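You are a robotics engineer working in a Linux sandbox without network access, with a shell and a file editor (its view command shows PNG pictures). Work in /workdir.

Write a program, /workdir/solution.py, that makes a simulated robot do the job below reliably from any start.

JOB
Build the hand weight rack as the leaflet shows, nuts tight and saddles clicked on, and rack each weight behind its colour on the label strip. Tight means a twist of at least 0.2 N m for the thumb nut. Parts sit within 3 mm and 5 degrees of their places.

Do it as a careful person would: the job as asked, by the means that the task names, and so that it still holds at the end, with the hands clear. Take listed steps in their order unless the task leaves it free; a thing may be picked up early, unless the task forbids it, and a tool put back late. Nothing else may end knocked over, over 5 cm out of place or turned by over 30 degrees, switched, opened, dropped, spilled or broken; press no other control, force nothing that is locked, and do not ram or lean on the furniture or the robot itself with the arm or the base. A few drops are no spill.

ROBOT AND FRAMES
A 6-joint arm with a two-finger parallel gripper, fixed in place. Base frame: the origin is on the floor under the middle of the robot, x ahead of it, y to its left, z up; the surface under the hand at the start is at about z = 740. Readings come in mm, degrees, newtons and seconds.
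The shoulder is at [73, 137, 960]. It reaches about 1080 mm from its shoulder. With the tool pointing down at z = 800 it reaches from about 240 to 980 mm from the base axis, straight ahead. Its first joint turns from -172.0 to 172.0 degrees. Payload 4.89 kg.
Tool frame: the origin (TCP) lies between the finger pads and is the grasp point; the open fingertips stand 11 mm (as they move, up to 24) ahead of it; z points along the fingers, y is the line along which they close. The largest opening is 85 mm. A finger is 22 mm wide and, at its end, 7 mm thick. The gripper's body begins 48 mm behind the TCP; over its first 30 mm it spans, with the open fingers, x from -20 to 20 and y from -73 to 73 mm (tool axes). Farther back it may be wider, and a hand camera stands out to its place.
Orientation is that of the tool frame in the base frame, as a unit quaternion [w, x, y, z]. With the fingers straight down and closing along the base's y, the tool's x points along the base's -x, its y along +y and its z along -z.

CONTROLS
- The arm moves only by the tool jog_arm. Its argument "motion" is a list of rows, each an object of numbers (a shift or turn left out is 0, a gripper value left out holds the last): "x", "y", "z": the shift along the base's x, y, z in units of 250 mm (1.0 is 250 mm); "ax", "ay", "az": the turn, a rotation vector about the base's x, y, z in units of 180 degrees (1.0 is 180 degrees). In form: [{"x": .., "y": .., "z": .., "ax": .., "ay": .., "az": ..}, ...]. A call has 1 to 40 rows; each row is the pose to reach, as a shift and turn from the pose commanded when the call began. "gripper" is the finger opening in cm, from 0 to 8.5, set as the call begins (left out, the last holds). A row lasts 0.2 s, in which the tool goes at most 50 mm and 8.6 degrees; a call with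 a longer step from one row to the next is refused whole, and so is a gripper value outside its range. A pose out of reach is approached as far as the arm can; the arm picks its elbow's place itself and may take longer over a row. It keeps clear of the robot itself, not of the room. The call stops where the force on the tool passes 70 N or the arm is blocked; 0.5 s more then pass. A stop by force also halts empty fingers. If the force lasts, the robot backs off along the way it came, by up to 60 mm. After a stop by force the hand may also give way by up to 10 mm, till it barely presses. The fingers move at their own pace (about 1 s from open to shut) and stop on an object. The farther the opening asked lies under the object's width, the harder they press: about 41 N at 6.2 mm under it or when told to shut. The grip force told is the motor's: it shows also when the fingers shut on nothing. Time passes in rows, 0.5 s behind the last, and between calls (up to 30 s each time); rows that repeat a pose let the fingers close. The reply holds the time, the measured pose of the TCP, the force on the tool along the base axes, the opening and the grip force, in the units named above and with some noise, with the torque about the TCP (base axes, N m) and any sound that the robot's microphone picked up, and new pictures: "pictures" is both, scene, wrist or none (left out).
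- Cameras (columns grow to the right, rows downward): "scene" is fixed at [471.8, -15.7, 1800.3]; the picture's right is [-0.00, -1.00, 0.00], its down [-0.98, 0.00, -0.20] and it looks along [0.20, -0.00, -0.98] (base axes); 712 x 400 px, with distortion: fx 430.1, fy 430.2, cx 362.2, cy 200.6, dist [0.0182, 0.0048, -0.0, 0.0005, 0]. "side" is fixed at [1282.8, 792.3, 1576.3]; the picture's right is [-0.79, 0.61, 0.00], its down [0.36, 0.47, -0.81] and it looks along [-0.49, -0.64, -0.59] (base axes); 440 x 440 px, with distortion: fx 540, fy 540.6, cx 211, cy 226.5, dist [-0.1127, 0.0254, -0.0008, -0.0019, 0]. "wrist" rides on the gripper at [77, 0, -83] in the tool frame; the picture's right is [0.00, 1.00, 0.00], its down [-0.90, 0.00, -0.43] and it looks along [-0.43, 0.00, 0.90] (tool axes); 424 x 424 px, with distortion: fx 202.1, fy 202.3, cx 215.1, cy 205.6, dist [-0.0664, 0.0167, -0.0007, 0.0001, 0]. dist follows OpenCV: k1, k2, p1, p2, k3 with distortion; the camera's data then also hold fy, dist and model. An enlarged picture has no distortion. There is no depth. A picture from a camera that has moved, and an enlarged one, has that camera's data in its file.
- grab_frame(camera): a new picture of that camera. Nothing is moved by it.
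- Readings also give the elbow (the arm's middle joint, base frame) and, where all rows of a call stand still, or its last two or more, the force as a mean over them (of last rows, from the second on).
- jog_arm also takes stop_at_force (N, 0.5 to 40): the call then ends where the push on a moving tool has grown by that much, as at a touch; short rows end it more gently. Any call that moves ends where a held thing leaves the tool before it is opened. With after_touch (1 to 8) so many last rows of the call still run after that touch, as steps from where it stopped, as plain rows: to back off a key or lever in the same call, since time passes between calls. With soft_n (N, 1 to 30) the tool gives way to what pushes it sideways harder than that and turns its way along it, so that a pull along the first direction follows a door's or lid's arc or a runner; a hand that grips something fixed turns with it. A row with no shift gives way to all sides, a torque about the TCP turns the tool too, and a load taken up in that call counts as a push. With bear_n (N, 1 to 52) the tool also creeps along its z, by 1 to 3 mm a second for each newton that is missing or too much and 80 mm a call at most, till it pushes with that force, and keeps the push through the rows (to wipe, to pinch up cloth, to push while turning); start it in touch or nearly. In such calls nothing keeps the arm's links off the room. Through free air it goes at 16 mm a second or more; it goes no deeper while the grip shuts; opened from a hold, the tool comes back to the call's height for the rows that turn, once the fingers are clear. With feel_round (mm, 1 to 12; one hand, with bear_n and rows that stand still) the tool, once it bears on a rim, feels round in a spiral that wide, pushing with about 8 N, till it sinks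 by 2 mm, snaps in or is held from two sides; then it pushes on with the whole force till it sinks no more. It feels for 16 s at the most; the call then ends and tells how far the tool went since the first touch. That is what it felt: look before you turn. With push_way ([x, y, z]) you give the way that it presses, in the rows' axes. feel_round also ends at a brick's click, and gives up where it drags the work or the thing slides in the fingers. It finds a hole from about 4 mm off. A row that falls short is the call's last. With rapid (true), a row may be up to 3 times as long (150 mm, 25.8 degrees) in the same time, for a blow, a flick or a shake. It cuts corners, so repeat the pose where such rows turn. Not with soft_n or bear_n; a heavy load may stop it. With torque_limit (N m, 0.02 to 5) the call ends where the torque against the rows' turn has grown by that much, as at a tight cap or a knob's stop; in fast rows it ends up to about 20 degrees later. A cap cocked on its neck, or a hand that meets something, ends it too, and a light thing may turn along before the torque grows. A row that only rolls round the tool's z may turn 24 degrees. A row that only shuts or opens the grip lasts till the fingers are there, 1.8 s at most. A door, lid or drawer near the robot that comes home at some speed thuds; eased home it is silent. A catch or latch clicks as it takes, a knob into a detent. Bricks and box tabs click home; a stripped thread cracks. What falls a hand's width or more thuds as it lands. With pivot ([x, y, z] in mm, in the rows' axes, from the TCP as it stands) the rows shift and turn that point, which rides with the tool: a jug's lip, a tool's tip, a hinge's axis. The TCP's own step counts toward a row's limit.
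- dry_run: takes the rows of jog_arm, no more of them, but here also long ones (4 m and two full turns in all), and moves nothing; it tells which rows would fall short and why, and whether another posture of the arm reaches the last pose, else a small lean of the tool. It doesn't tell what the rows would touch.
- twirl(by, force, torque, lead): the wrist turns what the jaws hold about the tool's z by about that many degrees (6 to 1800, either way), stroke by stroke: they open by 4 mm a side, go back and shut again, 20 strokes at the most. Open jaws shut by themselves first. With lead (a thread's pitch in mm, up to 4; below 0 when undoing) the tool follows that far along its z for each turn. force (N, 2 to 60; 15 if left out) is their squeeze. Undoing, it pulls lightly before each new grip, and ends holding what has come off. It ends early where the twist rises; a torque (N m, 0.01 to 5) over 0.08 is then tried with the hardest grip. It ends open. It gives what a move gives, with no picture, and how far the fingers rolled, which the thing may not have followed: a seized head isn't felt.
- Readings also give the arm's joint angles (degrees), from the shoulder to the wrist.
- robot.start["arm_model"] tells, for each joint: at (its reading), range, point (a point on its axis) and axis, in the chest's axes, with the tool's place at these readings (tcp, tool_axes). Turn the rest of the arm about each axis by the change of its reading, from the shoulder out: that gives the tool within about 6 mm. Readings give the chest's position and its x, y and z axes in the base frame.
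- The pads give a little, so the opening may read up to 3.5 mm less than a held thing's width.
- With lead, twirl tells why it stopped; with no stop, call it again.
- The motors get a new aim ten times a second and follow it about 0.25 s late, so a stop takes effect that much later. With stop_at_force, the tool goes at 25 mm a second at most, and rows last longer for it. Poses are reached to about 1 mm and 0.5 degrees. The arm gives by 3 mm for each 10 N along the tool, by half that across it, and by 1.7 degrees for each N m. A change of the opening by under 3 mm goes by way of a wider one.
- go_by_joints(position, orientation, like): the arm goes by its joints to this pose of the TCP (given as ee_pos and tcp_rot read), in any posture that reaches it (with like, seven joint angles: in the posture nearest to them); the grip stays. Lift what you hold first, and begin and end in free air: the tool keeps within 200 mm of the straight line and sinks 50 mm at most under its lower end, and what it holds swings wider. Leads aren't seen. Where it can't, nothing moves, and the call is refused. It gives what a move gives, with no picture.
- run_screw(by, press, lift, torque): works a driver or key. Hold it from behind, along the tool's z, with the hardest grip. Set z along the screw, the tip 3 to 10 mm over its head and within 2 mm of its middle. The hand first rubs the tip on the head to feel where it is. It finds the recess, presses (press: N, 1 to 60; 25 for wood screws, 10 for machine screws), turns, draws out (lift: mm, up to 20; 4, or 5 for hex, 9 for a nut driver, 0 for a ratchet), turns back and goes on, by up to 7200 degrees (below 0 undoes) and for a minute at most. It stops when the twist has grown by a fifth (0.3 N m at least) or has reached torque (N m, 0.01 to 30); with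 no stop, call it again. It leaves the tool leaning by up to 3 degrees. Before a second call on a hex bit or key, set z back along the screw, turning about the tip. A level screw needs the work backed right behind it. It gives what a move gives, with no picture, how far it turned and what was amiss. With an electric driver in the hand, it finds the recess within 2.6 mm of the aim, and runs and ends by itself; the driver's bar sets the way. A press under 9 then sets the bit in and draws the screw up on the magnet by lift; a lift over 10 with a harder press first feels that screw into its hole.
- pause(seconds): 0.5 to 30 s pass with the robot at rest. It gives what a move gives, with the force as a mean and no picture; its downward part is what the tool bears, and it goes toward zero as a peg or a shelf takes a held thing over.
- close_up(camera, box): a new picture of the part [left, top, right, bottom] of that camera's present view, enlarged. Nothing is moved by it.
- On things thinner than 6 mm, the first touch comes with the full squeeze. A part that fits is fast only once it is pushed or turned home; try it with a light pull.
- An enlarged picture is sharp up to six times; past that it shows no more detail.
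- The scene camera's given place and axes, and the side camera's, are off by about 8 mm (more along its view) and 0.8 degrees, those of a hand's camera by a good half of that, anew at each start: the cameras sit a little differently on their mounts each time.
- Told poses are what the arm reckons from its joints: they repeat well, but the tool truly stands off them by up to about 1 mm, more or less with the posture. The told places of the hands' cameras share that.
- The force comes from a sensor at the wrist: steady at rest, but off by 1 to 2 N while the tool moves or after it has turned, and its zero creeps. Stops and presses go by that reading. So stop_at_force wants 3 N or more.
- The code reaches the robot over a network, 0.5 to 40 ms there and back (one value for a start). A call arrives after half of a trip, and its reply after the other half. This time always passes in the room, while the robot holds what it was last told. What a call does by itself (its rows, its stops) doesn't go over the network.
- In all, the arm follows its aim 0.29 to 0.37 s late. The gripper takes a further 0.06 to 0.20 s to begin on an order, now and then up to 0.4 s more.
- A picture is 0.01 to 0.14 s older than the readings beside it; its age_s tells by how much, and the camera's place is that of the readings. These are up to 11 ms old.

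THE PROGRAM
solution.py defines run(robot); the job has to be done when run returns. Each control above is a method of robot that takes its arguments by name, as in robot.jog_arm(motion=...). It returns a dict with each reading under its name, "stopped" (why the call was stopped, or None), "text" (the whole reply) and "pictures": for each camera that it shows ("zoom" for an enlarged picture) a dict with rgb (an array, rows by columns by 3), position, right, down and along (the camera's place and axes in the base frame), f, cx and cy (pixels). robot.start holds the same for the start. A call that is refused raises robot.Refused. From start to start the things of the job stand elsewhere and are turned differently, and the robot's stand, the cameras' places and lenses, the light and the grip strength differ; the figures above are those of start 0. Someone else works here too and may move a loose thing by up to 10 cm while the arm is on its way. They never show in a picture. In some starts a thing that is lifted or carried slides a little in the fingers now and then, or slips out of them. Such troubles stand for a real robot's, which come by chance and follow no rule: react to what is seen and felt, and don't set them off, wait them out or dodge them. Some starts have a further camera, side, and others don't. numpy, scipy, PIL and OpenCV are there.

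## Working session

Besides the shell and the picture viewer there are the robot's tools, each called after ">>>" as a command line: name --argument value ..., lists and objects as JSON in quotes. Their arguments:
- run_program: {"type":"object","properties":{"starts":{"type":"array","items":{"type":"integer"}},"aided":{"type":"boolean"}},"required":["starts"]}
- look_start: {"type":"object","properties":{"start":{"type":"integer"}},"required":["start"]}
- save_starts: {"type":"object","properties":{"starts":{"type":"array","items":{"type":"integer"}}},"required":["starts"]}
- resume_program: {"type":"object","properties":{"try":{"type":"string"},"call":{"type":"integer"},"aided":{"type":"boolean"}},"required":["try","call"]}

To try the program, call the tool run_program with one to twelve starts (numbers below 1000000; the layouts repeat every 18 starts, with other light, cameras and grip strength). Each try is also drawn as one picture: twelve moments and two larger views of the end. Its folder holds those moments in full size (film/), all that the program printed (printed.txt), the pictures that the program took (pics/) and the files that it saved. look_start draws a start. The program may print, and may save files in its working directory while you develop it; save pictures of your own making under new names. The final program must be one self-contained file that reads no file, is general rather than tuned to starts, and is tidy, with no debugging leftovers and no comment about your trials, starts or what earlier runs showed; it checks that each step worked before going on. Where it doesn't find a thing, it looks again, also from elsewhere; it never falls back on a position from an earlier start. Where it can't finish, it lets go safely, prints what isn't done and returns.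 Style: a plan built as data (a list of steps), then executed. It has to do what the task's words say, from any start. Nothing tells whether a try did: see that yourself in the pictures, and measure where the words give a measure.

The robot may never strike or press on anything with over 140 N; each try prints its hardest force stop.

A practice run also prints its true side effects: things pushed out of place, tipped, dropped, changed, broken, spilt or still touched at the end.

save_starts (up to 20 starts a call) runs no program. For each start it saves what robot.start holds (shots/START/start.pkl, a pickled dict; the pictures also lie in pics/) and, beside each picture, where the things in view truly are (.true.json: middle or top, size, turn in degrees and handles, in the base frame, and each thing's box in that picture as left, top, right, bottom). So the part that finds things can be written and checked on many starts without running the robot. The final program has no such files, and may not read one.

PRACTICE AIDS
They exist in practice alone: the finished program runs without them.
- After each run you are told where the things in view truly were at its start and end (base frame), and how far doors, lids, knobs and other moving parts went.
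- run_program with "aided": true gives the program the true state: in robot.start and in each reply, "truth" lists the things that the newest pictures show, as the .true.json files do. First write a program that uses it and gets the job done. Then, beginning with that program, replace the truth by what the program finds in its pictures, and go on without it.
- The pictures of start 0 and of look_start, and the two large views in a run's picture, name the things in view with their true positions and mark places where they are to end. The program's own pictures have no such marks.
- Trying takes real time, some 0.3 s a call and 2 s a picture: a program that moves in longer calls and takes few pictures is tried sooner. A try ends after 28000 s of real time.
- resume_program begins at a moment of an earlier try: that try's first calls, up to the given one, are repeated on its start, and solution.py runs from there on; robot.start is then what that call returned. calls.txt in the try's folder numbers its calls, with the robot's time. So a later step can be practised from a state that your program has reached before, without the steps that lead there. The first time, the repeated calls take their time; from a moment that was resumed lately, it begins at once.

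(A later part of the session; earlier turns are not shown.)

>>> run_program --starts '[244,245,246,247,248,249,250,251,252,253]'

```text
start 244: the program ran to its end; ended at 1298 s after 722 calls; force stops 0; side effects: none; picture: runs/024_start244/film.png
truly, at the start (base frame, mm): hand weight rack frame middle [724.0, -142.0, 780.0], turned -140.0 degrees; rack rail middle [615.0, -58.0, 751.0], turned -137.0 degrees; rack rail middle [572.0, 7.0, 751.0], turned -134.0 degrees; label strip middle [492.0, 11.0, 747.0], turned -130.0 degrees; vinyl hand weight middle [965.0, 146.0, 761.0], turned -62.0 degrees; vinyl hand weight middle [797.0, 288.0, 761.0], turned -31.0 degrees; vinyl hand weight middle [1031.0, 41.0, 764.0], turned -44.0 degrees; vinyl hand weight middle [891.0, 259.0, 764.0], turned -49.0 degrees; thumb nut middle [772.0, 145.0, 749.0], turned -148.0 degrees; rack saddle middle [333.0, -161.0, 754.0], turned -147.0 degrees; rack saddle middle [406.0, -215.0, 754.0], turned -141.0 degrees; rack saddle middle [466.0, -280.0, 754.0], turned -141.0 degrees; rack saddle middle [560.0, -342.0, 754.0], turned -44.0 degrees; thumb nut middle [826.0, 111.0, 749.0], turned -121.0 degrees; rack saddle middle [256.0, -240.0, 754.0], turned 40.0 degrees; rack saddle middle [356.0, -292.0, 754.0], turned -167.0 degrees
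truly, at the end (base frame, mm): hand weight rack frame middle [724.0, -142.0, 780.0], turned -140.0 degrees; rack rail middle [769.0, -195.0, 801.0], turned -140.0 degrees; rack rail middle [701.0, -116.0, 801.0], turned -140.0 degrees; label strip middle [678.0, -88.0, 765.0], turned -140.0 degrees; vinyl hand weight middle [763.0, -132.0, 835.0], turned -140.0 degrees; vinyl hand weight middle [818.0, -86.0, 835.0], turned -140.0 degrees; vinyl hand weight middle [653.0, -225.0, 838.0], turned -140.0 degrees; vinyl hand weight middle [708.0, -179.0, 838.0], turned -140.0 degrees; thumb nut middle [833.0, -4.0, 815.0], turned -169.0 degrees; rack saddle middle [784.0, -46.0, 813.0], turned -140.0 degrees; rack saddle middle [796.0, -171.0, 813.0], turned -139.0 degrees; rack saddle middle [674.0, -139.0, 813.0], turned -140.0 degrees; rack saddle middle [686.0, -265.0, 813.0], turned 41.0 degrees; thumb nut middle [637.0, -306.0, 815.0], turned -100.0 degrees; rack saddle middle [851.0, -125.0, 813.0], turned 40.0 degrees; rack saddle middle [729.0, -93.0, 813.0], turned -140.0 degrees
The rack is built and the weights are racked.

start 245: the program ran to its end; ended at 1178 s after 703 calls; force stops 0; side effects: none; picture: runs/024_start245/film.png
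truly, at the start (base frame, mm): hand weight rack frame middle [635.0, -186.0, 780.0], turned -133.0 degrees; rack rail middle [515.0, -108.0, 751.0], turned -134.0 degrees; rack rail middle [497.0, -52.0, 751.0], turned -135.0 degrees; label strip middle [439.0, -18.0, 747.0], turned -138.0 degrees; vinyl hand weight middle [868.0, -32.0, 761.0], turned -52.0 degrees; vinyl hand weight middle [669.0, 196.0, 761.0], turned -40.0 degrees; vinyl hand weight middle [953.0, -96.0, 764.0], turned -38.0 degrees; vinyl hand weight middle [792.0, 162.0, 764.0], turned -36.0 degrees; thumb nut middle [573.0, 119.0, 749.0], turned -149.0 degrees; rack saddle middle [285.0, -202.0, 754.0], turned -145.0 degrees; rack saddle middle [349.0, -273.0, 754.0], turned -139.0 degrees; rack saddle middle [419.0, -332.0, 754.0], turned -157.0 degrees; rack saddle middle [472.0, -396.0, 754.0], turned -133.0 degrees; thumb nut middle [694.0, 63.0, 749.0], turned -133.0 degrees; rack saddle middle [254.0, -282.0, 754.0], turned -120.0 degrees; rack saddle middle [267.0, -365.0, 754.0], turned -141.0 degrees
truly, at the end (base frame, mm): hand weight rack frame middle [635.0, -186.0, 780.0], turned -133.0 degrees; rack rail middle [685.0, -234.0, 801.0], turned -133.0 degrees; rack rail middle [609.0, -162.0, 801.0], turned -133.0 degrees; label strip middle [583.0, -138.0, 765.0], turned -133.0 degrees; vinyl hand weight middle [722.0, -118.0, 835.0], turned -133.0 degrees; vinyl hand weight middle [672.0, -171.0, 835.0], turned -133.0 degrees; vinyl hand weight middle [574.0, -276.0, 838.0], turned -133.0 degrees; vinyl hand weight middle [623.0, -223.0, 838.0], turned -133.0 degrees; thumb nut middle [727.0, -36.0, 815.0], turned -160.0 degrees; rack saddle middle [759.0, -155.0, 813.0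], turned -133.0 degrees; rack saddle middle [710.0, -207.0, 813.0], turned -133.0 degrees; rack saddle middle [584.0, -188.0, 813.0], turned -133.0 degrees; rack saddle middle [612.0, -313.0, 813.0], turned -133.0 degrees; thumb nut middle [568.0, -359.0, 815.0], turned -87.0 degrees; rack saddle middle [682.0, -83.0, 813.0], turned -133.0 degrees; rack saddle middle [633.0, -135.0, 813.0], turned -133.0 degrees
The rack is built and the weights are racked.

start 246: the program ran to its end; ended at 1253 s after 721 calls; force stops 0; side effects: none; picture: runs/024_start246/film.png
truly, at the start (base frame, mm): hand weight rack frame middle [629.0, -272.0, 780.0], turned -131.0 degrees; rack rail middle [554.0, -164.0, 751.0], turned -135.0 degrees; rack rail middle [509.0, -130.0, 751.0], turned -137.0 degrees; label strip middle [538.0, 0.0, 747.0], turned -133.0 degrees; vinyl hand weight middle [855.0, 38.0, 761.0], turned -38.0 degrees; vinyl hand weight middle [721.0, 137.0, 761.0], turned -44.0 degrees; vinyl hand weight middle [862.0, -72.0, 764.0], turned -39.0 degrees; vinyl hand weight middle [779.0, 76.0, 764.0], turned -49.0 degrees; thumb nut middle [692.0, 21.0, 749.0], turned -135.0 degrees; rack saddle middle [316.0, -270.0, 754.0], turned 128.0 degrees; rack saddle middle [363.0, -367.0, 754.0], turned -121.0 degrees; rack saddle middle [426.0, -417.0, 754.0], turned -114.0 degrees; rack saddle middle [548.0, -550.0, 754.0], turned -116.0 degrees; thumb nut middle [747.0, -50.0, 749.0], turned -141.0 degrees; rack saddle middle [198.0, -396.0, 754.0], turned -118.0 degrees; rack saddle middle [252.0, -322.0, 754.0], turned -158.0 degrees
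truly, at the end (base frame, mm): hand weight rack frame middle [628.0, -272.0, 780.0], turned -131.0 degrees; rack rail middle [681.0, -317.0, 801.0], turned -130.0 degrees; rack rail middle [602.0, -249.0, 801.0], turned -131.0 degrees; label strip middle [575.0, -226.0, 765.0], turned -131.0 degrees; vinyl hand weight middle [665.0, -256.0, 835.0], turned -130.0 degrees; vinyl hand weight middle [712.0, -201.0, 835.0], turned -130.0 degrees; vinyl hand weight middle [571.0, -366.0, 838.0], turned -131.0 degrees; vinyl hand weight middle [618.0, -310.0, 838.0], turned -131.0 degrees; thumb nut middle [714.0, -119.0, 815.0], turned -160.0 degrees; rack saddle middle [751.0, -234.0, 813.0], turned -131.0 degrees; rack saddle middle [626.0, -222.0, 813.0], turned -131.0 degrees; rack saddle middle [579.0, -276.0, 813.0], turned -131.0 degrees; rack saddle middle [611.0, -399.0, 813.0], turned -131.0 degrees; thumb nut middle [569.0, -447.0, 815.0], turned -162.0 degrees; rack saddle middle [673.0, -167.0, 813.0], turned -131.0 degrees; rack saddle middle [704.0, -289.0, 813.0], turned -130.0 degrees
saddle 1 on the front rail: the fingers met something on their way to the saddle
pink weight in place 2: the pink weight has slipped
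pink weight in place 2: a move was stopped (stopped in row 3: the held thing left the tool; the commanded pose is now the measured one)
The rack is built and the weights are racked.

start 247: the program ran to its end; ended at 1246 s after 708 calls; force stops 0; side effects: none; picture: runs/024_start247/film.png
truly, at the start (base frame, mm): hand weight rack frame middle [736.0, -141.0, 780.0], turned 46.0 degrees; rack rail middle [634.0, -51.0, 751.0], turned -129.0 degrees; rack rail middle [578.0, 15.0, 751.0], turned -139.0 degrees; label strip middle [501.0, 44.0, 747.0], turned -135.0 degrees; vinyl hand weight middle [959.0, 107.0, 761.0], turned -29.0 degrees; vinyl hand weight middle [774.0, 277.0, 761.0], turned -49.0 degrees; vinyl hand weight middle [1045.0, 26.0, 764.0], turned -46.0 degrees; vinyl hand weight middle [897.0, 252.0, 764.0], turned -45.0 degrees; thumb nut middle [670.0, 205.0, 749.0], turned -121.0 degrees; rack saddle middle [372.0, -120.0, 754.0], turned -157.0 degrees; rack saddle middle [448.0, -193.0, 754.0], turned 153.0 degrees; rack saddle middle [501.0, -256.0, 754.0], turned -81.0 degrees; rack saddle middle [576.0, -382.0, 754.0], turned 91.0 degrees; thumb nut middle [803.0, 164.0, 749.0], turned -157.0 degrees; rack saddle middle [281.0, -192.0, 754.0], turned -137.0 degrees; rack saddle middle [348.0, -279.0, 754.0], turned -106.0 degrees
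truly, at the end (base frame, mm): hand weight rack frame middle [736.0, -141.0, 780.0], turned 46.0 degrees; rack rail middle [687.0, -92.0, 801.0], turned -134.0 degrees; rack rail middle [761.0, -164.0, 801.0], turned -134.0 degrees; label strip middle [787.0, -190.0, 765.0], turned 46.0 degrees; vinyl hand weight middle [698.0, -155.0, 835.0], turned -134.0 degrees; vinyl hand weight middle [648.0, -208.0, 835.0], turned -134.0 degrees; vinyl hand weight middle [798.0, -51.0, 838.0], turned -134.0 degrees; vinyl hand weight middle [748.0, -103.0, 838.0], turned -134.0 degrees; thumb nut middle [642.0, -289.0, 815.0], turned -126.0 degrees; rack saddle middle [836.0, -87.0, 813.0], turned -134.0 degrees; rack saddle middle [786.0, -139.0, 813.0], turned -134.0 degrees; rack saddle middle [662.0, -118.0, 813.0], turned -134.0 degrees; rack saddle middle [612.0, -170.0, 813.0], turned 46.0 degrees; thumb nut middle [806.0, 31.0, 815.0], turned 160.0 degrees; rack saddle middle [762.0, -15.0, 813.0], turned -134.0 degrees; rack saddle middle [712.0, -66.0, 813.0], turned -134.0 degrees
The rack is built and the weights are racked.

start 248: the program ran to its end; ended at 1220 s after 687 calls; force stops 0; side effects: none; picture: runs/024_start248/film.png
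truly, at the start (base frame, mm): hand weight rack frame middle [710.0, -204.0, 780.0], turned -128.0 degrees; rack rail middle [626.0, -71.0, 751.0], turned -135.0 degrees; rack rail middle [575.0, -53.0, 751.0], turned -137.0 degrees; label strip middle [552.0, 1.0, 747.0], turned -138.0 degrees; vinyl hand weight middle [906.0, 81.0, 761.0], turned -52.0 degrees; vinyl hand weight middle [818.0, 235.0, 761.0], turned -43.0 degrees; vinyl hand weight middle [998.0, 42.0, 764.0], turned -57.0 degrees; vinyl hand weight middle [880.0, 172.0, 764.0], turned -41.0 degrees; thumb nut middle [679.0, 150.0, 749.0], turned -130.0 degrees; rack saddle middle [396.0, -227.0, 754.0], turned -130.0 degrees; rack saddle middle [379.0, -155.0, 754.0], turned -131.0 degrees; rack saddle middle [456.0, -300.0, 754.0], turned -26.0 degrees; rack saddle middle [526.0, -400.0, 754.0], turned 176.0 degrees; thumb nut middle [869.0, -35.0, 749.0], turned 117.0 degrees; rack saddle middle [305.0, -257.0, 754.0], turned -59.0 degrees; rack saddle middle [346.0, -357.0, 754.0], turned -101.0 degrees
truly, at the end (base frame, mm): hand weight rack frame middle [710.0, -204.0, 780.0], turned -128.0 degrees; rack rail middle [764.0, -247.0, 801.0], turned -128.0 degrees; rack rail middle [681.0, -183.0, 801.0], turned -128.0 degrees; label strip middle [653.0, -161.0, 765.0], turned -128.0 degrees; vinyl hand weight middle [745.0, -187.0, 835.0], turned -128.0 degrees; vinyl hand weight middle [790.0, -129.0, 835.0], turned -128.0 degrees; vinyl hand weight middle [657.0, -300.0, 838.0], turned -127.0 degrees; vinyl hand weight middle [701.0, -243.0, 838.0], turned -127.0 degrees; thumb nut middle [787.0, -47.0, 815.0], turned -157.0 degrees; rack saddle middle [830.0, -162.0, 813.0], turned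 -128.0 degrees; rack saddle middle [786.0, -219.0, 813.0], turned -128.0 degrees; rack saddle middle [659.0, -212.0, 813.0], turned 53.0 degrees; rack saddle middle [616.0, -269.0, 813.0], turned -128.0 degrees; thumb nut middle [659.0, -383.0, 815.0], turned -86.0 degrees; rack saddle middle [747.0, -98.0, 813.0], turned 52.0 degrees; rack saddle middle [703.0, -155.0, 813.0], turned -127.0 degrees
The rack is built and the weights are racked.

start 249: the program ran to its end; ended at 1242 s after 725 calls; force stops 0; side effects: none; picture: runs/024_start249/film.png
truly, at the start (base frame, mm): hand weight rack frame middle [707.0, -285.0, 780.0], turned -128.0 degrees; rack rail middle [592.0, -171.0, 751.0], turned -136.0 degrees; rack rail middle [555.0, -135.0, 751.0], turned -137.0 degrees; label strip middle [527.0, -92.0, 747.0], turned -136.0 degrees; vinyl hand weight middle [953.0, 37.0, 761.0], turned -13.0 degrees; vinyl hand weight middle [809.0, 185.0, 761.0], turned -34.0 degrees; vinyl hand weight middle [958.0, -120.0, 764.0], turned -44.0 degrees; vinyl hand weight middle [873.0, 109.0, 764.0], turned -41.0 degrees; thumb nut middle [791.0, 30.0, 749.0], turned -99.0 degrees; rack saddle middle [373.0, -285.0, 754.0], turned 70.0 degrees; rack saddle middle [440.0, -344.0, 754.0], turned -38.0 degrees; rack saddle middle [478.0, -414.0, 754.0], turned -135.0 degrees; rack saddle middle [598.0, -525.0, 754.0], turned -16.0 degrees; thumb nut middle [812.0, -27.0, 749.0], turned -132.0 degrees; rack saddle middle [293.0, -309.0, 754.0], turned -142.0 degrees; rack saddle middle [355.0, -419.0, 754.0], turned -116.0 degrees
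truly, at the end (base frame, mm): hand weight rack frame middle [707.0, -285.0, 780.0], turned -128.0 degrees; rack rail middle [762.0, -327.0, 801.0], turned -128.0 degrees; rack rail middle [680.0, -264.0, 801.0], turned -128.0 degrees; label strip middle [650.0, -242.0, 765.0], turned -128.0 degrees; vinyl hand weight middle [787.0, -210.0, 835.0], turned 53.0 degrees; vinyl hand weight middle [743.0, -267.0, 835.0], turned -127.0 degrees; vinyl hand weight middle [655.0, -381.0, 838.0], turned -127.0 degrees; vinyl hand weight middle [698.0, -325.0, 838.0], turned -128.0 degrees; thumb nut middle [784.0, -128.0, 815.0], turned -87.0 degrees; rack saddle middle [746.0, -179.0, 813.0], turned 52.0 degrees; rack saddle middle [702.0, -236.0, 813.0], turned 52.0 degrees; rack saddle middle [740.0, -356.0, 813.0], turned -127.0 degrees; rack saddle middle [614.0, -350.0, 813.0], turned 53.0 degrees; thumb nut middle [657.0, -464.0, 815.0], turned -91.0 degrees; rack saddle middle [828.0, -242.0, 813.0], turned -128.0 degrees; rack saddle middle [784.0, -299.0, 813.0], turned -127.0 degrees
pink weight in place 1: a move was stopped (stopped in row 9: the held thing left the tool; the commanded pose is now the measured one)
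The rack is built and the weights are racked.

start 250: the program ran to its end; ended at 1109 s after 629 calls; force stops 0; side effects: none; picture: runs/024_start250/film.png
truly, at the start (base frame, mm): hand weight rack frame middle [552.0, -295.0, 780.0], turned -138.0 degrees; rack rail middle [471.0, -164.0, 751.0], turned -131.0 degrees; rack rail middle [428.0, -131.0, 751.0], turned -135.0 degrees; label strip middle [392.0, -75.0, 747.0], turned -136.0 degrees; vinyl hand weight middle [821.0, 5.0, 761.0], turned -45.0 degrees; vinyl hand weight middle [601.0, 131.0, 761.0], turned -50.0 degrees; vinyl hand weight middle [866.0, -57.0, 764.0], turned -40.0 degrees; vinyl hand weight middle [746.0, 106.0, 764.0], turned -40.0 degrees; thumb nut middle [527.0, 42.0, 749.0], turned -156.0 degrees; rack saddle middle [227.0, -263.0, 754.0], turned -140.0 degrees; rack saddle middle [253.0, -327.0, 754.0], turned -137.0 degrees; rack saddle middle [345.0, -441.0, 754.0], turned -137.0 degrees; rack saddle middle [414.0, -504.0, 754.0], turned 19.0 degrees; thumb nut middle [722.0, -104.0, 749.0], turned -130.0 degrees; rack saddle middle [118.0, -382.0, 754.0], turned -115.0 degrees; rack saddle middle [207.0, -436.0, 754.0], turned -78.0 degrees
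truly, at the end (base frame, mm): hand weight rack frame middle [552.0, -294.0, 780.0], turned -138.0 degrees; rack rail middle [598.0, -345.0, 801.0], turned -138.0 degrees; rack rail middle [529.0, -268.0, 801.0], turned -138.0 degrees; label strip middle [504.0, -242.0, 765.0], turned -138.0 degrees; vinyl hand weight middle [645.0, -235.0, 835.0], turned -138.0 degrees; vinyl hand weight middle [590.0, -283.0, 835.0], turned -138.0 degrees; vinyl hand weight middle [483.0, -380.0, 838.0], turned -138.0 degrees; vinyl hand weight middle [536.0, -331.0, 838.0], turned -138.0 degrees; thumb nut middle [471.0, -461.0, 815.0], turned -162.0 degrees; rack saddle middle [678.0, -273.0, 813.0], turned -138.0 degrees; rack saddle middle [625.0, -321.0, 813.0], turned -138.0 degrees; rack saddle middle [571.0, -370.0, 813.0], turned -138.0 degrees; rack saddle middle [518.0, -418.0, 813.0], turned 42.0 degrees; thumb nut middle [656.0, -153.0, 815.0], turned -90.0 degrees; rack saddle middle [609.0, -196.0, 813.0], turned -138.0 degrees; rack saddle middle [555.0, -244.0, 813.0], turned -138.0 degrees
pink weight in place 1: the pink weight was not grasped as meant
The rack is built and the weights are racked.

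start 251: the program ran to its end; ended at 1178 s after 685 calls; force stops 0; side effects: none; picture: runs/024_start251/film.png
truly, at the start (base frame, mm): hand weight rack frame middle [639.0, -295.0, 780.0], turned -131.0 degrees; rack rail middle [568.0, -145.0, 751.0], turned -134.0 degrees; rack rail middle [499.0, -131.0, 751.0], turned -135.0 degrees; label strip middle [465.0, -103.0, 747.0], turned -134.0 degrees; vinyl hand weight middle [869.0, 39.0, 761.0], turned -35.0 degrees; vinyl hand weight middle [657.0, 120.0, 761.0], turned -47.0 degrees; vinyl hand weight middle [934.0, -71.0, 764.0], turned -13.0 degrees; vinyl hand weight middle [779.0, 73.0, 764.0], turned -52.0 degrees; thumb nut middle [593.0, 41.0, 749.0], turned -175.0 degrees; rack saddle middle [306.0, -299.0, 754.0], turned -134.0 degrees; rack saddle middle [403.0, -321.0, 754.0], turned 82.0 degrees; rack saddle middle [401.0, -420.0, 754.0], turned -114.0 degrees; rack saddle middle [494.0, -541.0, 754.0], turned -156.0 degrees; thumb nut middle [826.0, -142.0, 749.0], turned 167.0 degrees; rack saddle middle [217.0, -363.0, 754.0], turned 151.0 degrees; rack saddle middle [350.0, -385.0, 754.0], turned -132.0 degrees
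truly, at the end (base frame, mm): hand weight rack frame middle [638.0, -295.0, 780.0], turned -131.0 degrees; rack rail middle [611.0, -272.0, 801.0], turned -131.0 degrees; rack rail middle [691.0, -340.0, 801.0], turned -131.0 degrees; label strip middle [585.0, -248.0, 765.0], turned -131.0 degrees; vinyl hand weight middle [675.0, -280.0, 835.0], turned -130.0 degrees; vinyl hand weight middle [721.0, -224.0, 835.0], turned -131.0 degrees; vinyl hand weight middle [581.0, -388.0, 838.0], turned 49.0 degrees; vinyl hand weight middle [628.0, -334.0, 838.0], turned -131.0 degrees; thumb nut middle [578.0, -471.0, 815.0], turned 128.0 degrees; rack saddle middle [682.0, -191.0, 813.0], turned -131.0 degrees; rack saddle middle [635.0, -245.0, 813.0], turned 49.0 degrees; rack saddle middle [667.0, -367.0, 813.0], turned -131.0 degrees; rack saddle middle [620.0, -422.0, 813.0], turned -131.0 degrees; thumb nut middle [724.0, -142.0, 815.0], turned 128.0 degrees; rack saddle middle [761.0, -258.0, 813.0], turned -131.0 degrees; rack saddle middle [714.0, -313.0, 813.0], turned -131.0 degrees
The rack is built and the weights are racked.

start 252: the program ran to its end; ended at 102 s after 105 calls; force stops 0; side effects: none; picture: runs/024_start252/film.png
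truly, at the start (base frame, mm): hand weight rack frame middle [734.0, -176.0, 780.0], turned -135.0 degrees; rack rail middle [647.0, -77.0, 751.0], turned -132.0 degrees; rack rail middle [605.0, -21.0, 751.0], turned -135.0 degrees; label strip middle [586.0, 37.0, 747.0], turned -131.0 degrees; vinyl hand weight middle [939.0, 38.0, 761.0], turned -64.0 degrees; vinyl hand weight middle [820.0, 250.0, 761.0], turned -28.0 degrees; vinyl hand weight middle [1037.0, -19.0, 764.0], turned -29.0 degrees; vinyl hand weight middle [886.0, 177.0, 764.0], turned -48.0 degrees; thumb nut middle [751.0, 171.0, 749.0], turned -132.0 degrees; rack saddle middle [421.0, -172.0, 754.0], turned -162.0 degrees; rack saddle middle [457.0, -268.0, 754.0], turned 163.0 degrees; rack saddle middle [530.0, -319.0, 754.0], turned 55.0 degrees; rack saddle middle [577.0, -376.0, 754.0], turned -153.0 degrees; thumb nut middle [839.0, 79.0, 749.0], turned -150.0 degrees; rack saddle middle [336.0, -213.0, 754.0], turned -121.0 degrees; rack saddle middle [386.0, -302.0, 754.0], turned -135.0 degrees
truly, at the end (base frame, mm): hand weight rack frame middle [734.0, -176.0, 780.0], turned -135.0 degrees; rack rail middle [647.0, -77.0, 751.0], turned -132.0 degrees; rack rail middle [605.0, -21.0, 751.0], turned -135.0 degrees; label strip middle [586.0, 37.0, 747.0], turned -131.0 degrees; vinyl hand weight middle [939.0, 38.0, 761.0], turned -64.0 degrees; vinyl hand weight middle [820.0, 250.0, 761.0], turned -28.0 degrees; vinyl hand weight middle [1037.0, -19.0, 764.0], turned -29.0 degrees; vinyl hand weight middle [886.0, 177.0, 764.0], turned -48.0 degrees; thumb nut middle [751.0, 171.0, 749.0], turned -132.0 degrees; rack saddle middle [421.0, -172.0, 754.0], turned -162.0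 degrees; rack saddle middle [457.0, -268.0, 754.0], turned 163.0 degrees; rack saddle middle [530.0, -319.0, 754.0], turned 55.0 degrees; rack saddle middle [577.0, -376.0, 754.0], turned -153.0 degrees; thumb nut middle [839.0, 79.0, 749.0], turned -150.0 degrees; rack saddle middle [336.0, -213.0, 754.0], turned -121.0 degrees; rack saddle middle [386.0, -302.0, 754.0], turned -135.0 degrees
Stopping: the pictures of the frame do not agree
Not done: label strip, front rail, back rail, nut on the front rail, nut on the back rail, saddle 1 on the front rail, saddle 2 on the front rail, saddle 3 on the front rail, saddle 4 on the front rail, saddle 1 on the back rail, saddle 2 on the back rail, saddle 3 on the back rail, saddle 4 on the back rail, pink weight in place 1, pink weight in place 2, green weight in place 3, green weight in place 4

start 253: the program ran to its end; ended at 1324 s after 774 calls; force stops 0; side effects: none; picture: runs/024_start253/film.png
truly, at the start (base frame, mm): hand weight rack frame middle [700.0, -131.0, 780.0], turned -133.0 degrees; rack rail middle [600.0, -56.0, 751.0], turned -134.0 degrees; rack rail middle [561.0, -8.0, 751.0], turned -140.0 degrees; label strip middle [501.0, 34.0, 747.0], turned -139.0 degrees; vinyl hand weight middle [935.0, 128.0, 761.0], turned -74.0 degrees; vinyl hand weight middle [818.0, 311.0, 761.0], turned -45.0 degrees; vinyl hand weight middle [1046.0, 56.0, 764.0], turned -73.0 degrees; vinyl hand weight middle [885.0, 256.0, 764.0], turned -42.0 degrees; thumb nut middle [783.0, 185.0, 749.0], turned -133.0 degrees; rack saddle middle [347.0, -157.0, 754.0], turned -156.0 degrees; rack saddle middle [411.0, -200.0, 754.0], turned -122.0 degrees; rack saddle middle [463.0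, -273.0, 754.0], turned 107.0 degrees; rack saddle middle [583.0, -374.0, 754.0], turned -155.0 degrees; thumb nut middle [721.0, 157.0, 749.0], turned 91.0 degrees; rack saddle middle [295.0, -238.0, 754.0], turned -113.0 degrees; rack saddle middle [337.0, -334.0, 754.0], turned -143.0 degrees
truly, at the end (base frame, mm): hand weight rack frame middle [700.0, -131.0, 780.0], turned -133.0 degrees; rack rail middle [751.0, -178.0, 801.0], turned -132.0 degrees; rack rail middle [675.0, -108.0, 801.0], turned -133.0 degrees; label strip middle [647.0, -83.0, 765.0], turned -133.0 degrees; vinyl hand weight middle [786.0, -63.0, 835.0], turned -133.0 degrees; vinyl hand weight middle [738.0, -117.0, 835.0], turned -133.0 degrees; vinyl hand weight middle [640.0, -222.0, 838.0], turned -133.0 degrees; vinyl hand weight middle [689.0, -170.0, 838.0], turned -132.0 degrees; thumb nut middle [790.0, 19.0, 815.0], turned -157.0 degrees; rack saddle middle [748.0, -28.0, 813.0], turned -132.0 degrees; rack saddle middle [775.0, -151.0, 813.0], turned -132.0 degrees; rack saddle middle [650.0, -134.0, 813.0], turned -133.0 degrees; rack saddle middle [602.0, -187.0, 813.0], turned -132.0 degrees; thumb nut middle [634.0, -305.0, 815.0], turned 126.0 degrees; rack saddle middle [823.0, -98.0, 813.0], turned -132.0 degrees; rack saddle middle [699.0, -81.0, 813.0], turned -132.0 degrees
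label strip: the label strip has slipped
label strip: a move was stopped (stopped in row 1: the held thing left the tool; the commanded pose is now the measured one)
The rack is built and the weights are racked.
```

```bash
cd /workdir && cp solution.py sol_024.py && ls runs/024_start252 runs/024_start252/pics | head -80 && grep -n "do not agree" -B75 -A12 src/*.py | cut -d- -f2- | cut -c1-170
```

```text
runs/024_start252:
calls.txt
film
film.png
pics
printed.txt
solution.py

runs/024_start252/pics:
000_scene.json
000_scene.png
000_side.json
000_side.png
000_wrist.json
000_wrist.png
001_zoom.json
001_zoom.png
004_zoom.json
004_zoom.png
006_zoom.json
006_zoom.png
007_zoom.json
007_zoom.png
008_zoom.json
008_zoom.png
010_zoom.json
010_zoom.png
011_zoom.json
011_zoom.png
012_zoom.json
012_zoom.png
015_zoom.json
015_zoom.png
016_zoom.json
016_zoom.png
017_zoom.json
017_zoom.png
019_zoom.json
019_zoom.png
020_zoom.json
020_zoom.png
021_zoom.json
021_zoom.png
024_zoom.json
024_zoom.png
025_zoom.json
025_zoom.png
026_zoom.json
026_zoom.png
028_zoom.json
028_zoom.png
029_zoom.json
029_zoom.png
030_zoom.json
030_zoom.png
033_zoom.json
033_zoom.png
034_zoom.json
034_zoom.png
035_zoom.json
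035_zoom.png
037_zoom.json
037_zoom.png
038_zoom.json
038_zoom.png
039_zoom.json
039_zoom.png
040_zoom.json
040_zoom.png
044_zoom.json
044_zoom.png
046_zoom.json
046_zoom.png
047_zoom.json
047_zoom.png
048_zoom.json
048_zoom.png
050_zoom.json
050_zoom.png
051_zoom.json
83-    def look_over(self, point, height=340.0):
84-        """A wide view of the table round a point, leaning out to it where it is far."""
85-        offset = point[:2] - self.arm.axis
86-        far = np.linalg.norm(offset)
87-        near = np.clip(far, 330, 790)
88-        x, y = self.arm.axis + offset * near / far
89-        lean = np.degrees(np.arctan2(near - far, height))
90-        with suppress(OutOfReach):
91-            self.fly(pose(x, y, self.table + height, bearing_of(offset), lean))
92-        return self.arm.look(apply(self.arm.pose, block((-115, 5), (-55, 55), (-17,))), 0)
93-
94-    def look_round(self, point, points=None):
95-        """Views of a point from four sides: enlarged on the points, or else wide."""
96-        arm = self.arm
97-        centre = pose(*point, bearing_of(point[:2] - arm.axis))
98-        views = []
99-        for eye in apply(centre, ROUND_VIEWS):
100-            far = np.linalg.norm(eye[:2] - arm.axis)
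101-            eye[:2] = arm.axis + (eye[:2] - arm.axis) * np.clip(far, 280, 720) / far
102-            x, y, z = apply(inverse(centre), eye)
103-            roll, pitch = np.degrees([-np.arctan2(y, z), np.arctan2(x, np.hypot(y, z))])
104-            hand = centre @ pose(x, y, z, roll=roll) @ pose(pitch=pitch + 13) @ pose(*-CAMERA_MOUNT[:3, 3])
105-            while self.clearance(apply(hand, hand_cloud(WIDE)), enough=50) < 50:
106-                hand = hand @ pose(z=10)
107-            with suppress(OutOfReach):
108-                self.fly(hand)
109-            views.append(arm.look(points, 30))
110-        return views
111-
112-    def find_frame(self):
113-        """Finds the frame roughly: with the scene camera, or else with the hand's from several places."""
114-        ahead = np.r_[self.arm.axis + [550, 0], 0]
115-        for bearing in (None, 0, -40, 40, -80, 80):
116-            views = [(self.arm.look(camera="scene"), ahead, 700)]
117-            if bearing is not None:
118-                spot = apply(pose(*self.arm.axis, yaw=bearing), [650, 0, 0])
119-                views.append((self.look_over(spot, 420), spot, 400))
120-            for view, centre, radius in views:
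121-                for guess in search(view, FRAME, centre, radius, self.table, least=0.5)[:1]:
122-                    if self.spot_frame(guess[:3, 3]):
123-                        return
124-        raise Trouble("the frame is nowhere to be seen")
125-
126-    def spot_frame(self, point):
127-        view = self.look_over(point, 400)
128-        for guess in search(view, FRAME, point, 150, self.table, least=0.5):
129-            self.frame = fit([view], FRAME, guess, reach=12).pose
130-            return True
131-        return False
132-
133-    def calibrate_camera(self):
134-        """Finds how the wrist camera sits, and with that the frame's pose and the table's height."""
135-        for _ in range(3):
136-            self.find_frame()
137-            wide, close = [], []
138-            facing = self.facing
139-            for station in CALIBRATION_POSES:
140-                self.arm.move(facing @ station)
141-                wide.append(self.arm.look())
142-                corners = [apply(facing, block((x,), (y - 35, y + 35), (20, 70)))
143-                           for x, y in product((-SIDE_X, SIDE_X), (-50, 50))]
144-                corners = [corner for corner in corners if wide[-1].shows(corner).all()]
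145-                close += [self.arm.look(corner, 18) for corner in corners[:1] + corners[1:][-1:]]
146-            results = []
147-            for turn in (0, 180):
148-                correction, frame = calibrate(wide, facing @ pose(yaw=turn), np.eye(4), 14)
149-                correction, frame = calibrate(close, frame, correction, 8)
150-                matches = [agreement([view], FRAME, frame) for view in close]
151-                results.append((np.percentile(matches, 25), correction, frame))
152-            match, correction, frame = max(results, key=lambda result: result[0])
153-            if match > SEEN:
154-                self.arm.correction, self.frame, self.table = correction, frame, frame[2, 3]
155-                for view in wide:
156-                    view.pose = view.told @ correction
157-                return self.find_leaflet(wide)
src/e_bench.py:158:        raise Trouble("the pictures of the frame do not agree")
159-
160-    def find_leaflet(self, views):
161-        """Finds the leaflet, which the hand has to keep clear of."""
162-        def best(guesses):
163-            fits = [fit(views, LEAFLET, guess, [Thing(FRAME, self.frame)], 30) for guess in guesses]
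164-            return max(fits, key=lambda each: each.match)
165-
166-        for _ in range(2):
167-            foot = best(self.facing @ pose(x, y, 0, yaw) @ LEAFLET_LEAN
168-                        for x, y, yaw in product((-40, 40), range(120, 230, 25), (-12, 0, 12)))
169-            self.leaflet = best(foot.pose @ pose(x) for x in range(-150, 151, 15))
170-            if self.leaflet.match > 0.7:
```

View /workdir/runs/024_start252/film.png

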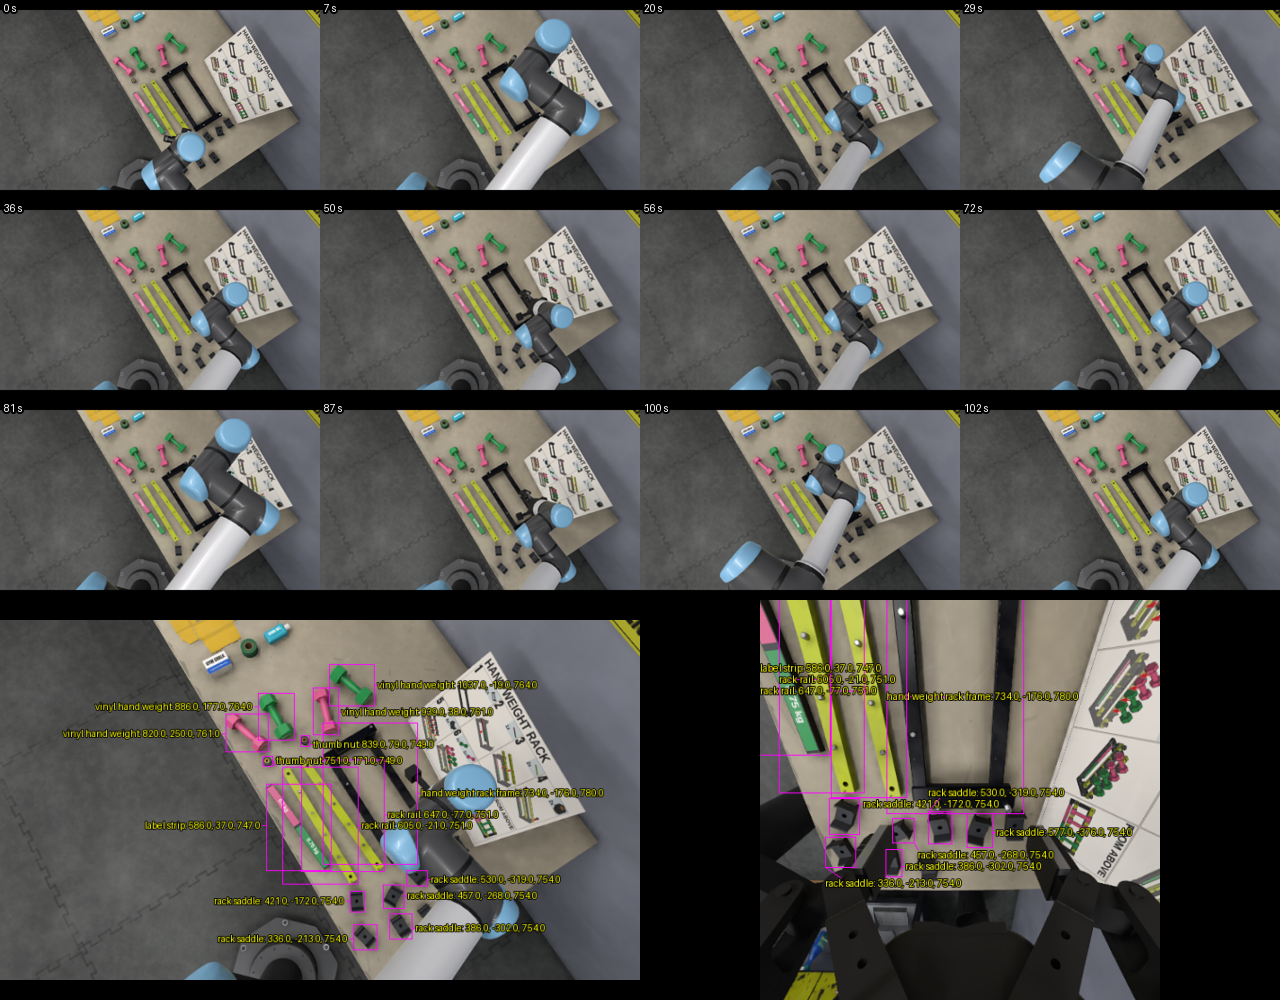

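```bash
cd /workdir && cat src/a_geometry.py src/b_shapes.py
```

```text
"""Builds the hand weight rack and racks the weights.

Every part is found by laying a model of its outline over pictures of the wrist
camera, which is first calibrated on the rack's frame. The job itself is the list
that make_plan() returns; run() works it off step by step. Units are mm, degrees
and newtons, and poses are 4 x 4 matrices in the base frame unless said otherwise.
"""
from contextlib import suppress
from dataclasses import dataclass
from functools import lru_cache
from itertools import product, takewhile

import cv2
import numpy as np
from scipy.ndimage import gaussian_filter1d, map_coordinates, maximum_filter1d
from scipy.spatial import ConvexHull
from scipy.spatial.transform import Rotation


class Trouble(Exception):
    """Something did not go as planned."""


class OutOfReach(Trouble):
    """The arm cannot get to a pose."""


class Missing(Trouble):
    """A part is not to be found."""


# ------------------------------------------------------------------ poses and boxes

def pose(x=0.0, y=0.0, z=0.0, yaw=0.0, pitch=0.0, roll=0.0):
    result = np.eye(4)
    result[:3, :3] = Rotation.from_euler("ZYX", [yaw, pitch, roll], degrees=True).as_matrix()
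    result[:3, 3] = x, y, z
    return result


def twist(change):
    """The pose for three shifts and a rotation vector in radians."""
    result = np.eye(4)
    result[:3, :3] = Rotation.from_rotvec(change[3:]).as_matrix()
    result[:3, 3] = change[:3]
    return result


inverse = np.linalg.inv


def apply(where, points):
    return np.asarray(points, float) @ where[:3, :3].T + where[:3, 3]


def shifted(where, x=0.0, y=0.0, z=0.0):
    result = where.copy()
    result[:3, 3] += x, y, z
    return result


def at_height(where, z):
    return shifted(where, z=z - where[2, 3])


def yaw_of(where):
    return np.degrees(np.arctan2(where[1, 0] - where[0, 1], where[0, 0] + where[1, 1]))


def bearing_of(vector):
    return np.degrees(np.arctan2(vector[1], vector[0]))


def tilt_of(where):
    return np.degrees(np.arccos(np.clip(where[2, 2], -1, 1)))


def wrap(angle, period=360.0):
    return (angle + period / 2) % period - period / 2


def distance(a, b):
    return np.linalg.norm(a[:3, 3] - b[:3, 3])


def level_distance(a, b):
    return np.linalg.norm(a[:2, 3] - b[:2, 3])


def turn_between(a, b):
    """The rotation vector, in base axes, that turns a into b."""
    return Rotation.from_matrix(b[:3, :3] @ a[:3, :3].T).as_rotvec(degrees=True)


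def angle_between(a, b):
    return np.linalg.norm(turn_between(a, b))


def box_distance(points, where, boxes):
    """The signed distance of each point from the nearest of some boxes."""
    over = np.abs(apply(inverse(where), points)[:, None] - boxes.mean(1)) - np.ptp(boxes, axis=1) / 2
    return (np.linalg.norm(np.maximum(over, 0), axis=2) + np.minimum(over.max(2), 0)).min(1)


def ray_entry(origin, points, where, boxes):
    """Where the rays to the points first enter a box: 0 is the origin, 1 the point."""
    back = inverse(where)
    start = apply(back, origin)
    rays = apply(back, points) - start + 1e-9
    entry = np.full(len(points), np.inf)
    for low, high in boxes:
        a, b = (low - start) / rays, (high - start) / rays
        enters, leaves = np.minimum(a, b).max(1), np.maximum(a, b).min(1)
        entry = np.where((enters < leaves) & (enters > 0), np.minimum(entry, enters), entry)
    return entry


# ------------------------------------------------------------------ the parts
# A part's origin lies in the middle of its underside, with x along its length.

SIDE_X = 172.0                  # the frame's studs and pins, and the rails' holes
RAIL_Y = (-35.0, 69.0)          # front rail and back rail
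STRIP_Y = -71.0
PEG_X = (-108.0, -36.0, 36.0, 108.0)
BAR_TOP = 17.5                  # carries the label strip
BEAM_TOP = 50.0                 # carries the rails
STUD_TOP = 80.0
RAIL_HEIGHT = 16.0
SKIRT = 7.0                     # how far a saddle reaches down the sides of its rail
SADDLE_FLOOR = 15.0
THREAD_PITCH = 1.25

BAR_SLIDES = tuple(pose(x) for x in range(-35, 36, 7) if x)
ON_EDGE = ((0, 46), (0, -46))           # from a lower edge a bar settles on its underside

SOLID, ON_TOP, BENEATH = 0, 1, -1


@dataclass
class Piece:
    """A convex solid, or else a mark that lies on an upper or a lower face."""
    points: np.ndarray
    colour: str
    kind: int = SOLID
    crisp: float = np.inf       # how far below its top its edges can be measured while it is upright


@dataclass(eq=False)
class Shape:
    name: str
    pieces: list
    symmetry: float             # the turn about z after which it looks the same
    clues: tuple = ()           # the colours that it is searched by
    details: tuple = ()         # where along a long part a closer look pays
    lookalikes: tuple = ()      # changes of its pose that leave most of its outline in place
    rests: tuple = ()           # pitch and roll at which it can be set down on the way to being upright

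    def __post_init__(self):
        solids = [piece for piece in self.pieces if piece.kind == SOLID]
        self.colour = solids[0].colour
        self.points = np.vstack([piece.points for piece in solids])
        self.boxes = np.array([[piece.points.min(0), piece.points.max(0)] for piece in solids])
        self.cloud = cloud(self.boxes)
        self.size = np.ptp(self.points, axis=0)
        self.middle = np.array([0, 0, self.size[2] / 2])
        self.faces = [np.unique(ConvexHull(piece.points).equations.round(6), axis=0) for piece in solids]
        self.turns = [pose(yaw=yaw) for yaw in np.arange(0, 360, self.symmetry)]

    def depth(self, points):
        """How deep points lie inside the part."""
        return -np.min([(points @ faces[:, :3].T + faces[:, 3]).max(1) for faces in self.faces], axis=0)

    def resting(self, pitch, roll):
        """Its pose when it is tipped like this, touching the plane z = 0 with its middle over the origin."""
        tipped = pose(pitch=pitch, roll=roll)
        return shifted(tipped, *-apply(tipped, self.middle)[:2], -apply(tipped, self.points)[:, 2].min())

    def settled(self, where, table):
        """The pose with a face flat on the table, if it is that nearly."""
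        normals = ConvexHull(self.points).equations[:, :3] @ where[:3, :3].T
        flat = twist(np.r_[0, 0, 0, np.cross(normals[normals[:, 2].argmin()], (0, 0, -1))]) @ where
        flat = shifted(flat, *(apply(where, self.middle) - apply(flat, self.middle)))
        flat = shifted(flat, z=table - apply(flat, self.points)[:, 2].min())
        return flat if np.abs(apply(flat, self.points) - apply(where, self.points)).max() < 3 else where


@dataclass(eq=False)
class Thing:
    shape: Shape
    pose: np.ndarray
    match: float = 0.0          # the share of its outline that the last picture confirmed

    @property
    def middle(self):
        return apply(self.pose, self.shape.middle)

    @property
    def cloud(self):
        return apply(self.pose, self.shape.cloud)


def block(xs, ys, zs):
    return np.array(list(product(xs, ys, zs)), float)


def cloud(boxes):
    """Points spread through some boxes."""
    return np.vstack([block(*np.linspace(*box, 4).T) for box in boxes])


def rounded_block(xs, ys, zs, radius):
    ways = np.array([way for way in product((0, 1), repeat=3) if any(way)], float)
    ways /= np.linalg.norm(ways, axis=1, keepdims=True)
    signs = block((-1, 1), (-1, 1), (-1, 1))
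    return np.vstack([corner + sign * radius * (ways - 1) for corner, sign in zip(block(xs, ys, zs), signs)])


def bar(half_length, ys, zs):
    """A long block in four lengths, so that some of it may lie behind the camera."""
    cuts = np.linspace(-half_length, half_length, 5)
    return [block(xs, ys, zs) for xs in zip(cuts, cuts[1:])]


def ring(x, y, z, radius, corners=24):
    angles = np.arange(corners) * 2 * np.pi / corners
    return np.c_[x + radius * np.cos(angles), y + radius * np.sin(angles), np.full(corners, z)]


def pin(x, y, bottom, top):
    return np.vstack([ring(x, y, bottom, 4), ring(x, y, top - 1.2, 4), ring(x, y, top, 2.8)])


def frame_shape():
    beams = bar(160, (-82.7, -59.3), (3, 17.3)) + bar(160, (47.3, 70.7), (3, 17.3))
    fittings, pins = [], []
    for side in (-1, 1):
        x = side * SIDE_X
        beams += [rounded_block((x - 14, x + 14), (-84.7, 84.7), (3, 22), 2.5),
                  rounded_block((x - 12.7, x + 12.7), (-50.7, 84.7), (35, BEAM_TOP), 2.5)]
        fittings += [block((x - 12, x + 12), (y - 12, y + 12), (0, 3)) for y in (-71, 71)]
        fittings += [block((x - 11, x + 11), (y - 12, y + 12), (22, 35)) for y in RAIL_Y]
        pins += [(x, y, BEAM_TOP, top) for y, top in zip(RAIL_Y[::side], (68, STUD_TOP))]
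        pins.append((side * 72, STRIP_Y, BAR_TOP, 28))
    pieces = [Piece(points, "dark", crisp=3) for points in beams]
    pieces += [Piece(points, "dark", crisp=0) for points in fittings + [pin(*each) for each in pins]]
    pieces += [Piece(pin(x, y, top - 1.2, top), "metal", ON_TOP) for x, y, _, top in pins]
    return Shape("frame", pieces, 360, ("dark",))


def strip_shape():
    labels = [Piece(block(xs, (-10.65, 10.65), (14.3,)), colour, ON_TOP)
              for xs, colour in (((-140.3, -3.9), "pink"), ((3.9, 140.3), "green"))]
    body = [Piece(points, "dark", crisp=0) for points in bar(145, (-12, 12), (0, 14))]
    body += [Piece(ring(x, 0, 0, 4.6), "hole", BENEATH) for x in (-72, 72)]
    return Shape("label strip", body + labels, 360, ("pink", "green"), (-135, -72, 0, 72, 135), BAR_SLIDES,
                 ON_EDGE + ((0, 90), (0, -90), (0, 180)))


def bare_strip_shape():
    """The strip without its labels. Among shadows it may look lighter than what lies beside it."""
    pieces = [Piece(points, "any") for points in bar(145, (-12, 12), (0, 14))]
    pieces += [Piece(block((-145, 145), (-12, 12), (z,)), "any", kind) for z, kind in ((14, ON_TOP), (0, BENEATH))]
    return Shape("label strip", pieces, 180, lookalikes=BAR_SLIDES)


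def rail_shape():
    pieces = [Piece(points, "yellow") for points in bar(188, (-12.5, 12.5), (0, RAIL_HEIGHT))]
    pieces += [Piece(ring(x, 0, RAIL_HEIGHT, 4.6), "hole", ON_TOP) for x in (-SIDE_X, SIDE_X)]
    pieces += [Piece(ring(x, 0, 0, 4.6), "hole", BENEATH) for x in (-SIDE_X, SIDE_X)]
    pieces += [Piece(pin(x, 0, RAIL_HEIGHT, 23), "any", crisp=0) for x in PEG_X]
    pieces += [Piece(pin(x, 0, 21.4, 22.6), "grey", ON_TOP) for x in PEG_X]
    return Shape("rail", pieces, 180, ("yellow",), (-SIDE_X, *PEG_X, SIDE_X), BAR_SLIDES,
                 ON_EDGE + ((0, 108), (0, -108), (0, 144), (0, -144)))


def nut_shape():
    radius = 13 + np.cos(5 * np.arange(40) * 2 * np.pi / 40)
    pieces = [Piece(np.vstack([ring(0, 0, z, radius, 40) for z in (5, 18)]), "dark"),
              Piece(np.vstack([ring(0, 0, z, 9.5) for z in (0, 5)]), "brass", crisp=0),
              Piece(ring(0, 0, 18, 6.45), "brass", ON_TOP), Piece(ring(0, 0, 0, 9.5), "brass", BENEATH)]
    return Shape("thumb nut", pieces, 72, ("dark",), lookalikes=(pose(yaw=-24), pose(yaw=24)),
                 rests=((-90, 0), (180, 0)))


def saddle_shape():
    across = (-16.5, 16.5)
    pieces = [Piece(block((-26, 26), across, (SKIRT, SADDLE_FLOOR)), "dark"),
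              Piece(ring(0, 0, SADDLE_FLOOR, 4.6), "hole", ON_TOP), Piece(ring(0, 0, SKIRT, 4.6), "any", BENEATH),
              Piece(block((-15, 15), across, (SADDLE_FLOOR,)), "any", ON_TOP)]
    for side in (-1, 1):
        wing_top = block((side * 22.35, side * 25.9), across, (27.7,))
        wing_foot = block((side * 15, side * 26), across, (SADDLE_FLOOR,))
        pieces += [Piece(block((-26, 26), (side * 13.2, side * 16.5), (0, SKIRT)), "dark"),
                   Piece(np.vstack([wing_foot, wing_top]), "dark"), Piece(wing_top, "any", ON_TOP)]
    return Shape("saddle", pieces, 180, ("dark",), rests=((90, 0), (-90, 0), (0, 90), (0, -90), (0, 180)))


def weight_shape(colour, half_length, half_handle, radius):
    def turned(corners, *sections):
        points = np.vstack([ring(0, 0, x, r, corners) for x, r in sections])
        return Piece(points[:, [2, 0, 1]] + [0, 0, radius * np.sqrt(0.75)], colour)

    pieces = [turned(24, (-half_handle, 10.5), (0, 12), (half_handle, 10.5))]
    for side in (-1, 1):
        pieces.append(turned(6, (side * half_handle, radius - 2.2), (side * (half_handle + 2.2), radius),
                             (side * (half_length - 2.2), radius), (side * half_length, radius - 2.2)))
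    return Shape(colour + " weight", pieces, 180, (colour,), rests=((25, 0), (-25, 0)))


FRAME, STRIP, RAIL, NUT, SADDLE = frame_shape(), strip_shape(), rail_shape(), nut_shape(), saddle_shape()
BARS = STRIP, RAIL
WEIGHTS = PINK, GREEN = weight_shape("pink", 64.7, 39.3, 24.3), weight_shape("green", 67.2, 36.9, 27.7)

BARE = {RAIL: Shape("rail", RAIL.pieces[:4], 180, lookalikes=BAR_SLIDES), STRIP: bare_strip_shape()}

# What tells a bar's top: a colour, points that have it and points that have not.
TELLTALES = {RAIL: ("grey", block(PEG_X, (0,), (20,)), block(np.add(PEG_X, 20), (0,), (RAIL_HEIGHT,))),
             STRIP: ("pink", block((-125, -20), (-7, 7), (14,)), block((125, 20), (-7, 7), (14,)))}

# The leaflet leans back on a stand somewhere behind the frame.
LEAFLET = Shape("leaflet", [Piece(points, "any", crisp=3) for ys in ((0, 150), (150, 297))
                            for points in bar(210, ys, (-40, 0))], 360)
LEAFLET_LEAN = pose(z=4.3, roll=60.3)


# ------------------------------------------------------------------ the hand
# The hand's pose is the tool's, turned half round its y axis: z points from the
# fingertips to the wrist, and x the way that the camera leans.

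TOOL_TO_HAND = pose(pitch=180)
CAMERA_MOUNT = pose(-77.0, 0, 83.3, pitch=-25.47) @ pose(yaw=90, roll=180)


def fingertip(gap):
    """How far the fingertips stand ahead of the TCP at this opening."""
    return np.sqrt(57.15 ** 2 - (gap / 2 - 5.5) ** 2) - 32.7


def hand_boxes(gap):
    """Boxes round the fingers, the gripper's body and, last, the camera."""
    tip, half = -fingertip(gap), gap / 2
    finger = np.array([[(-11, half, tip), (11, half + 7.5, tip + 38)],
                       [(-9, half + 7, tip + 6), (9, half + 13.5, tip + 38)],
                       [(-14, half + 7, tip + 30), (14, half + 32, tip + 50)],
                       [(-19, half, tip + 38), (19, half + 16, tip + 60)],
                       [(-14, half + 7, tip + 48), (14, min(half + 46, 73), 78)]])
    mirrored = np.sort(finger * [1, -1, 1], axis=1)
    body = [[(-20, -45, 48), (20, 45, 78)], [(-38, -66, 78), (38, 66, 100)], [(-40, -40, 100), (40, 40, 190)],
            [(30, -20, 66), (54, 20, 120)], [(-100, -15, 76), (-62, 15, 120)]]
    return np.vstack([finger, mirrored, body])


@lru_cache
def hand_cloud(gap):
    return cloud(hand_boxes(gap))
```

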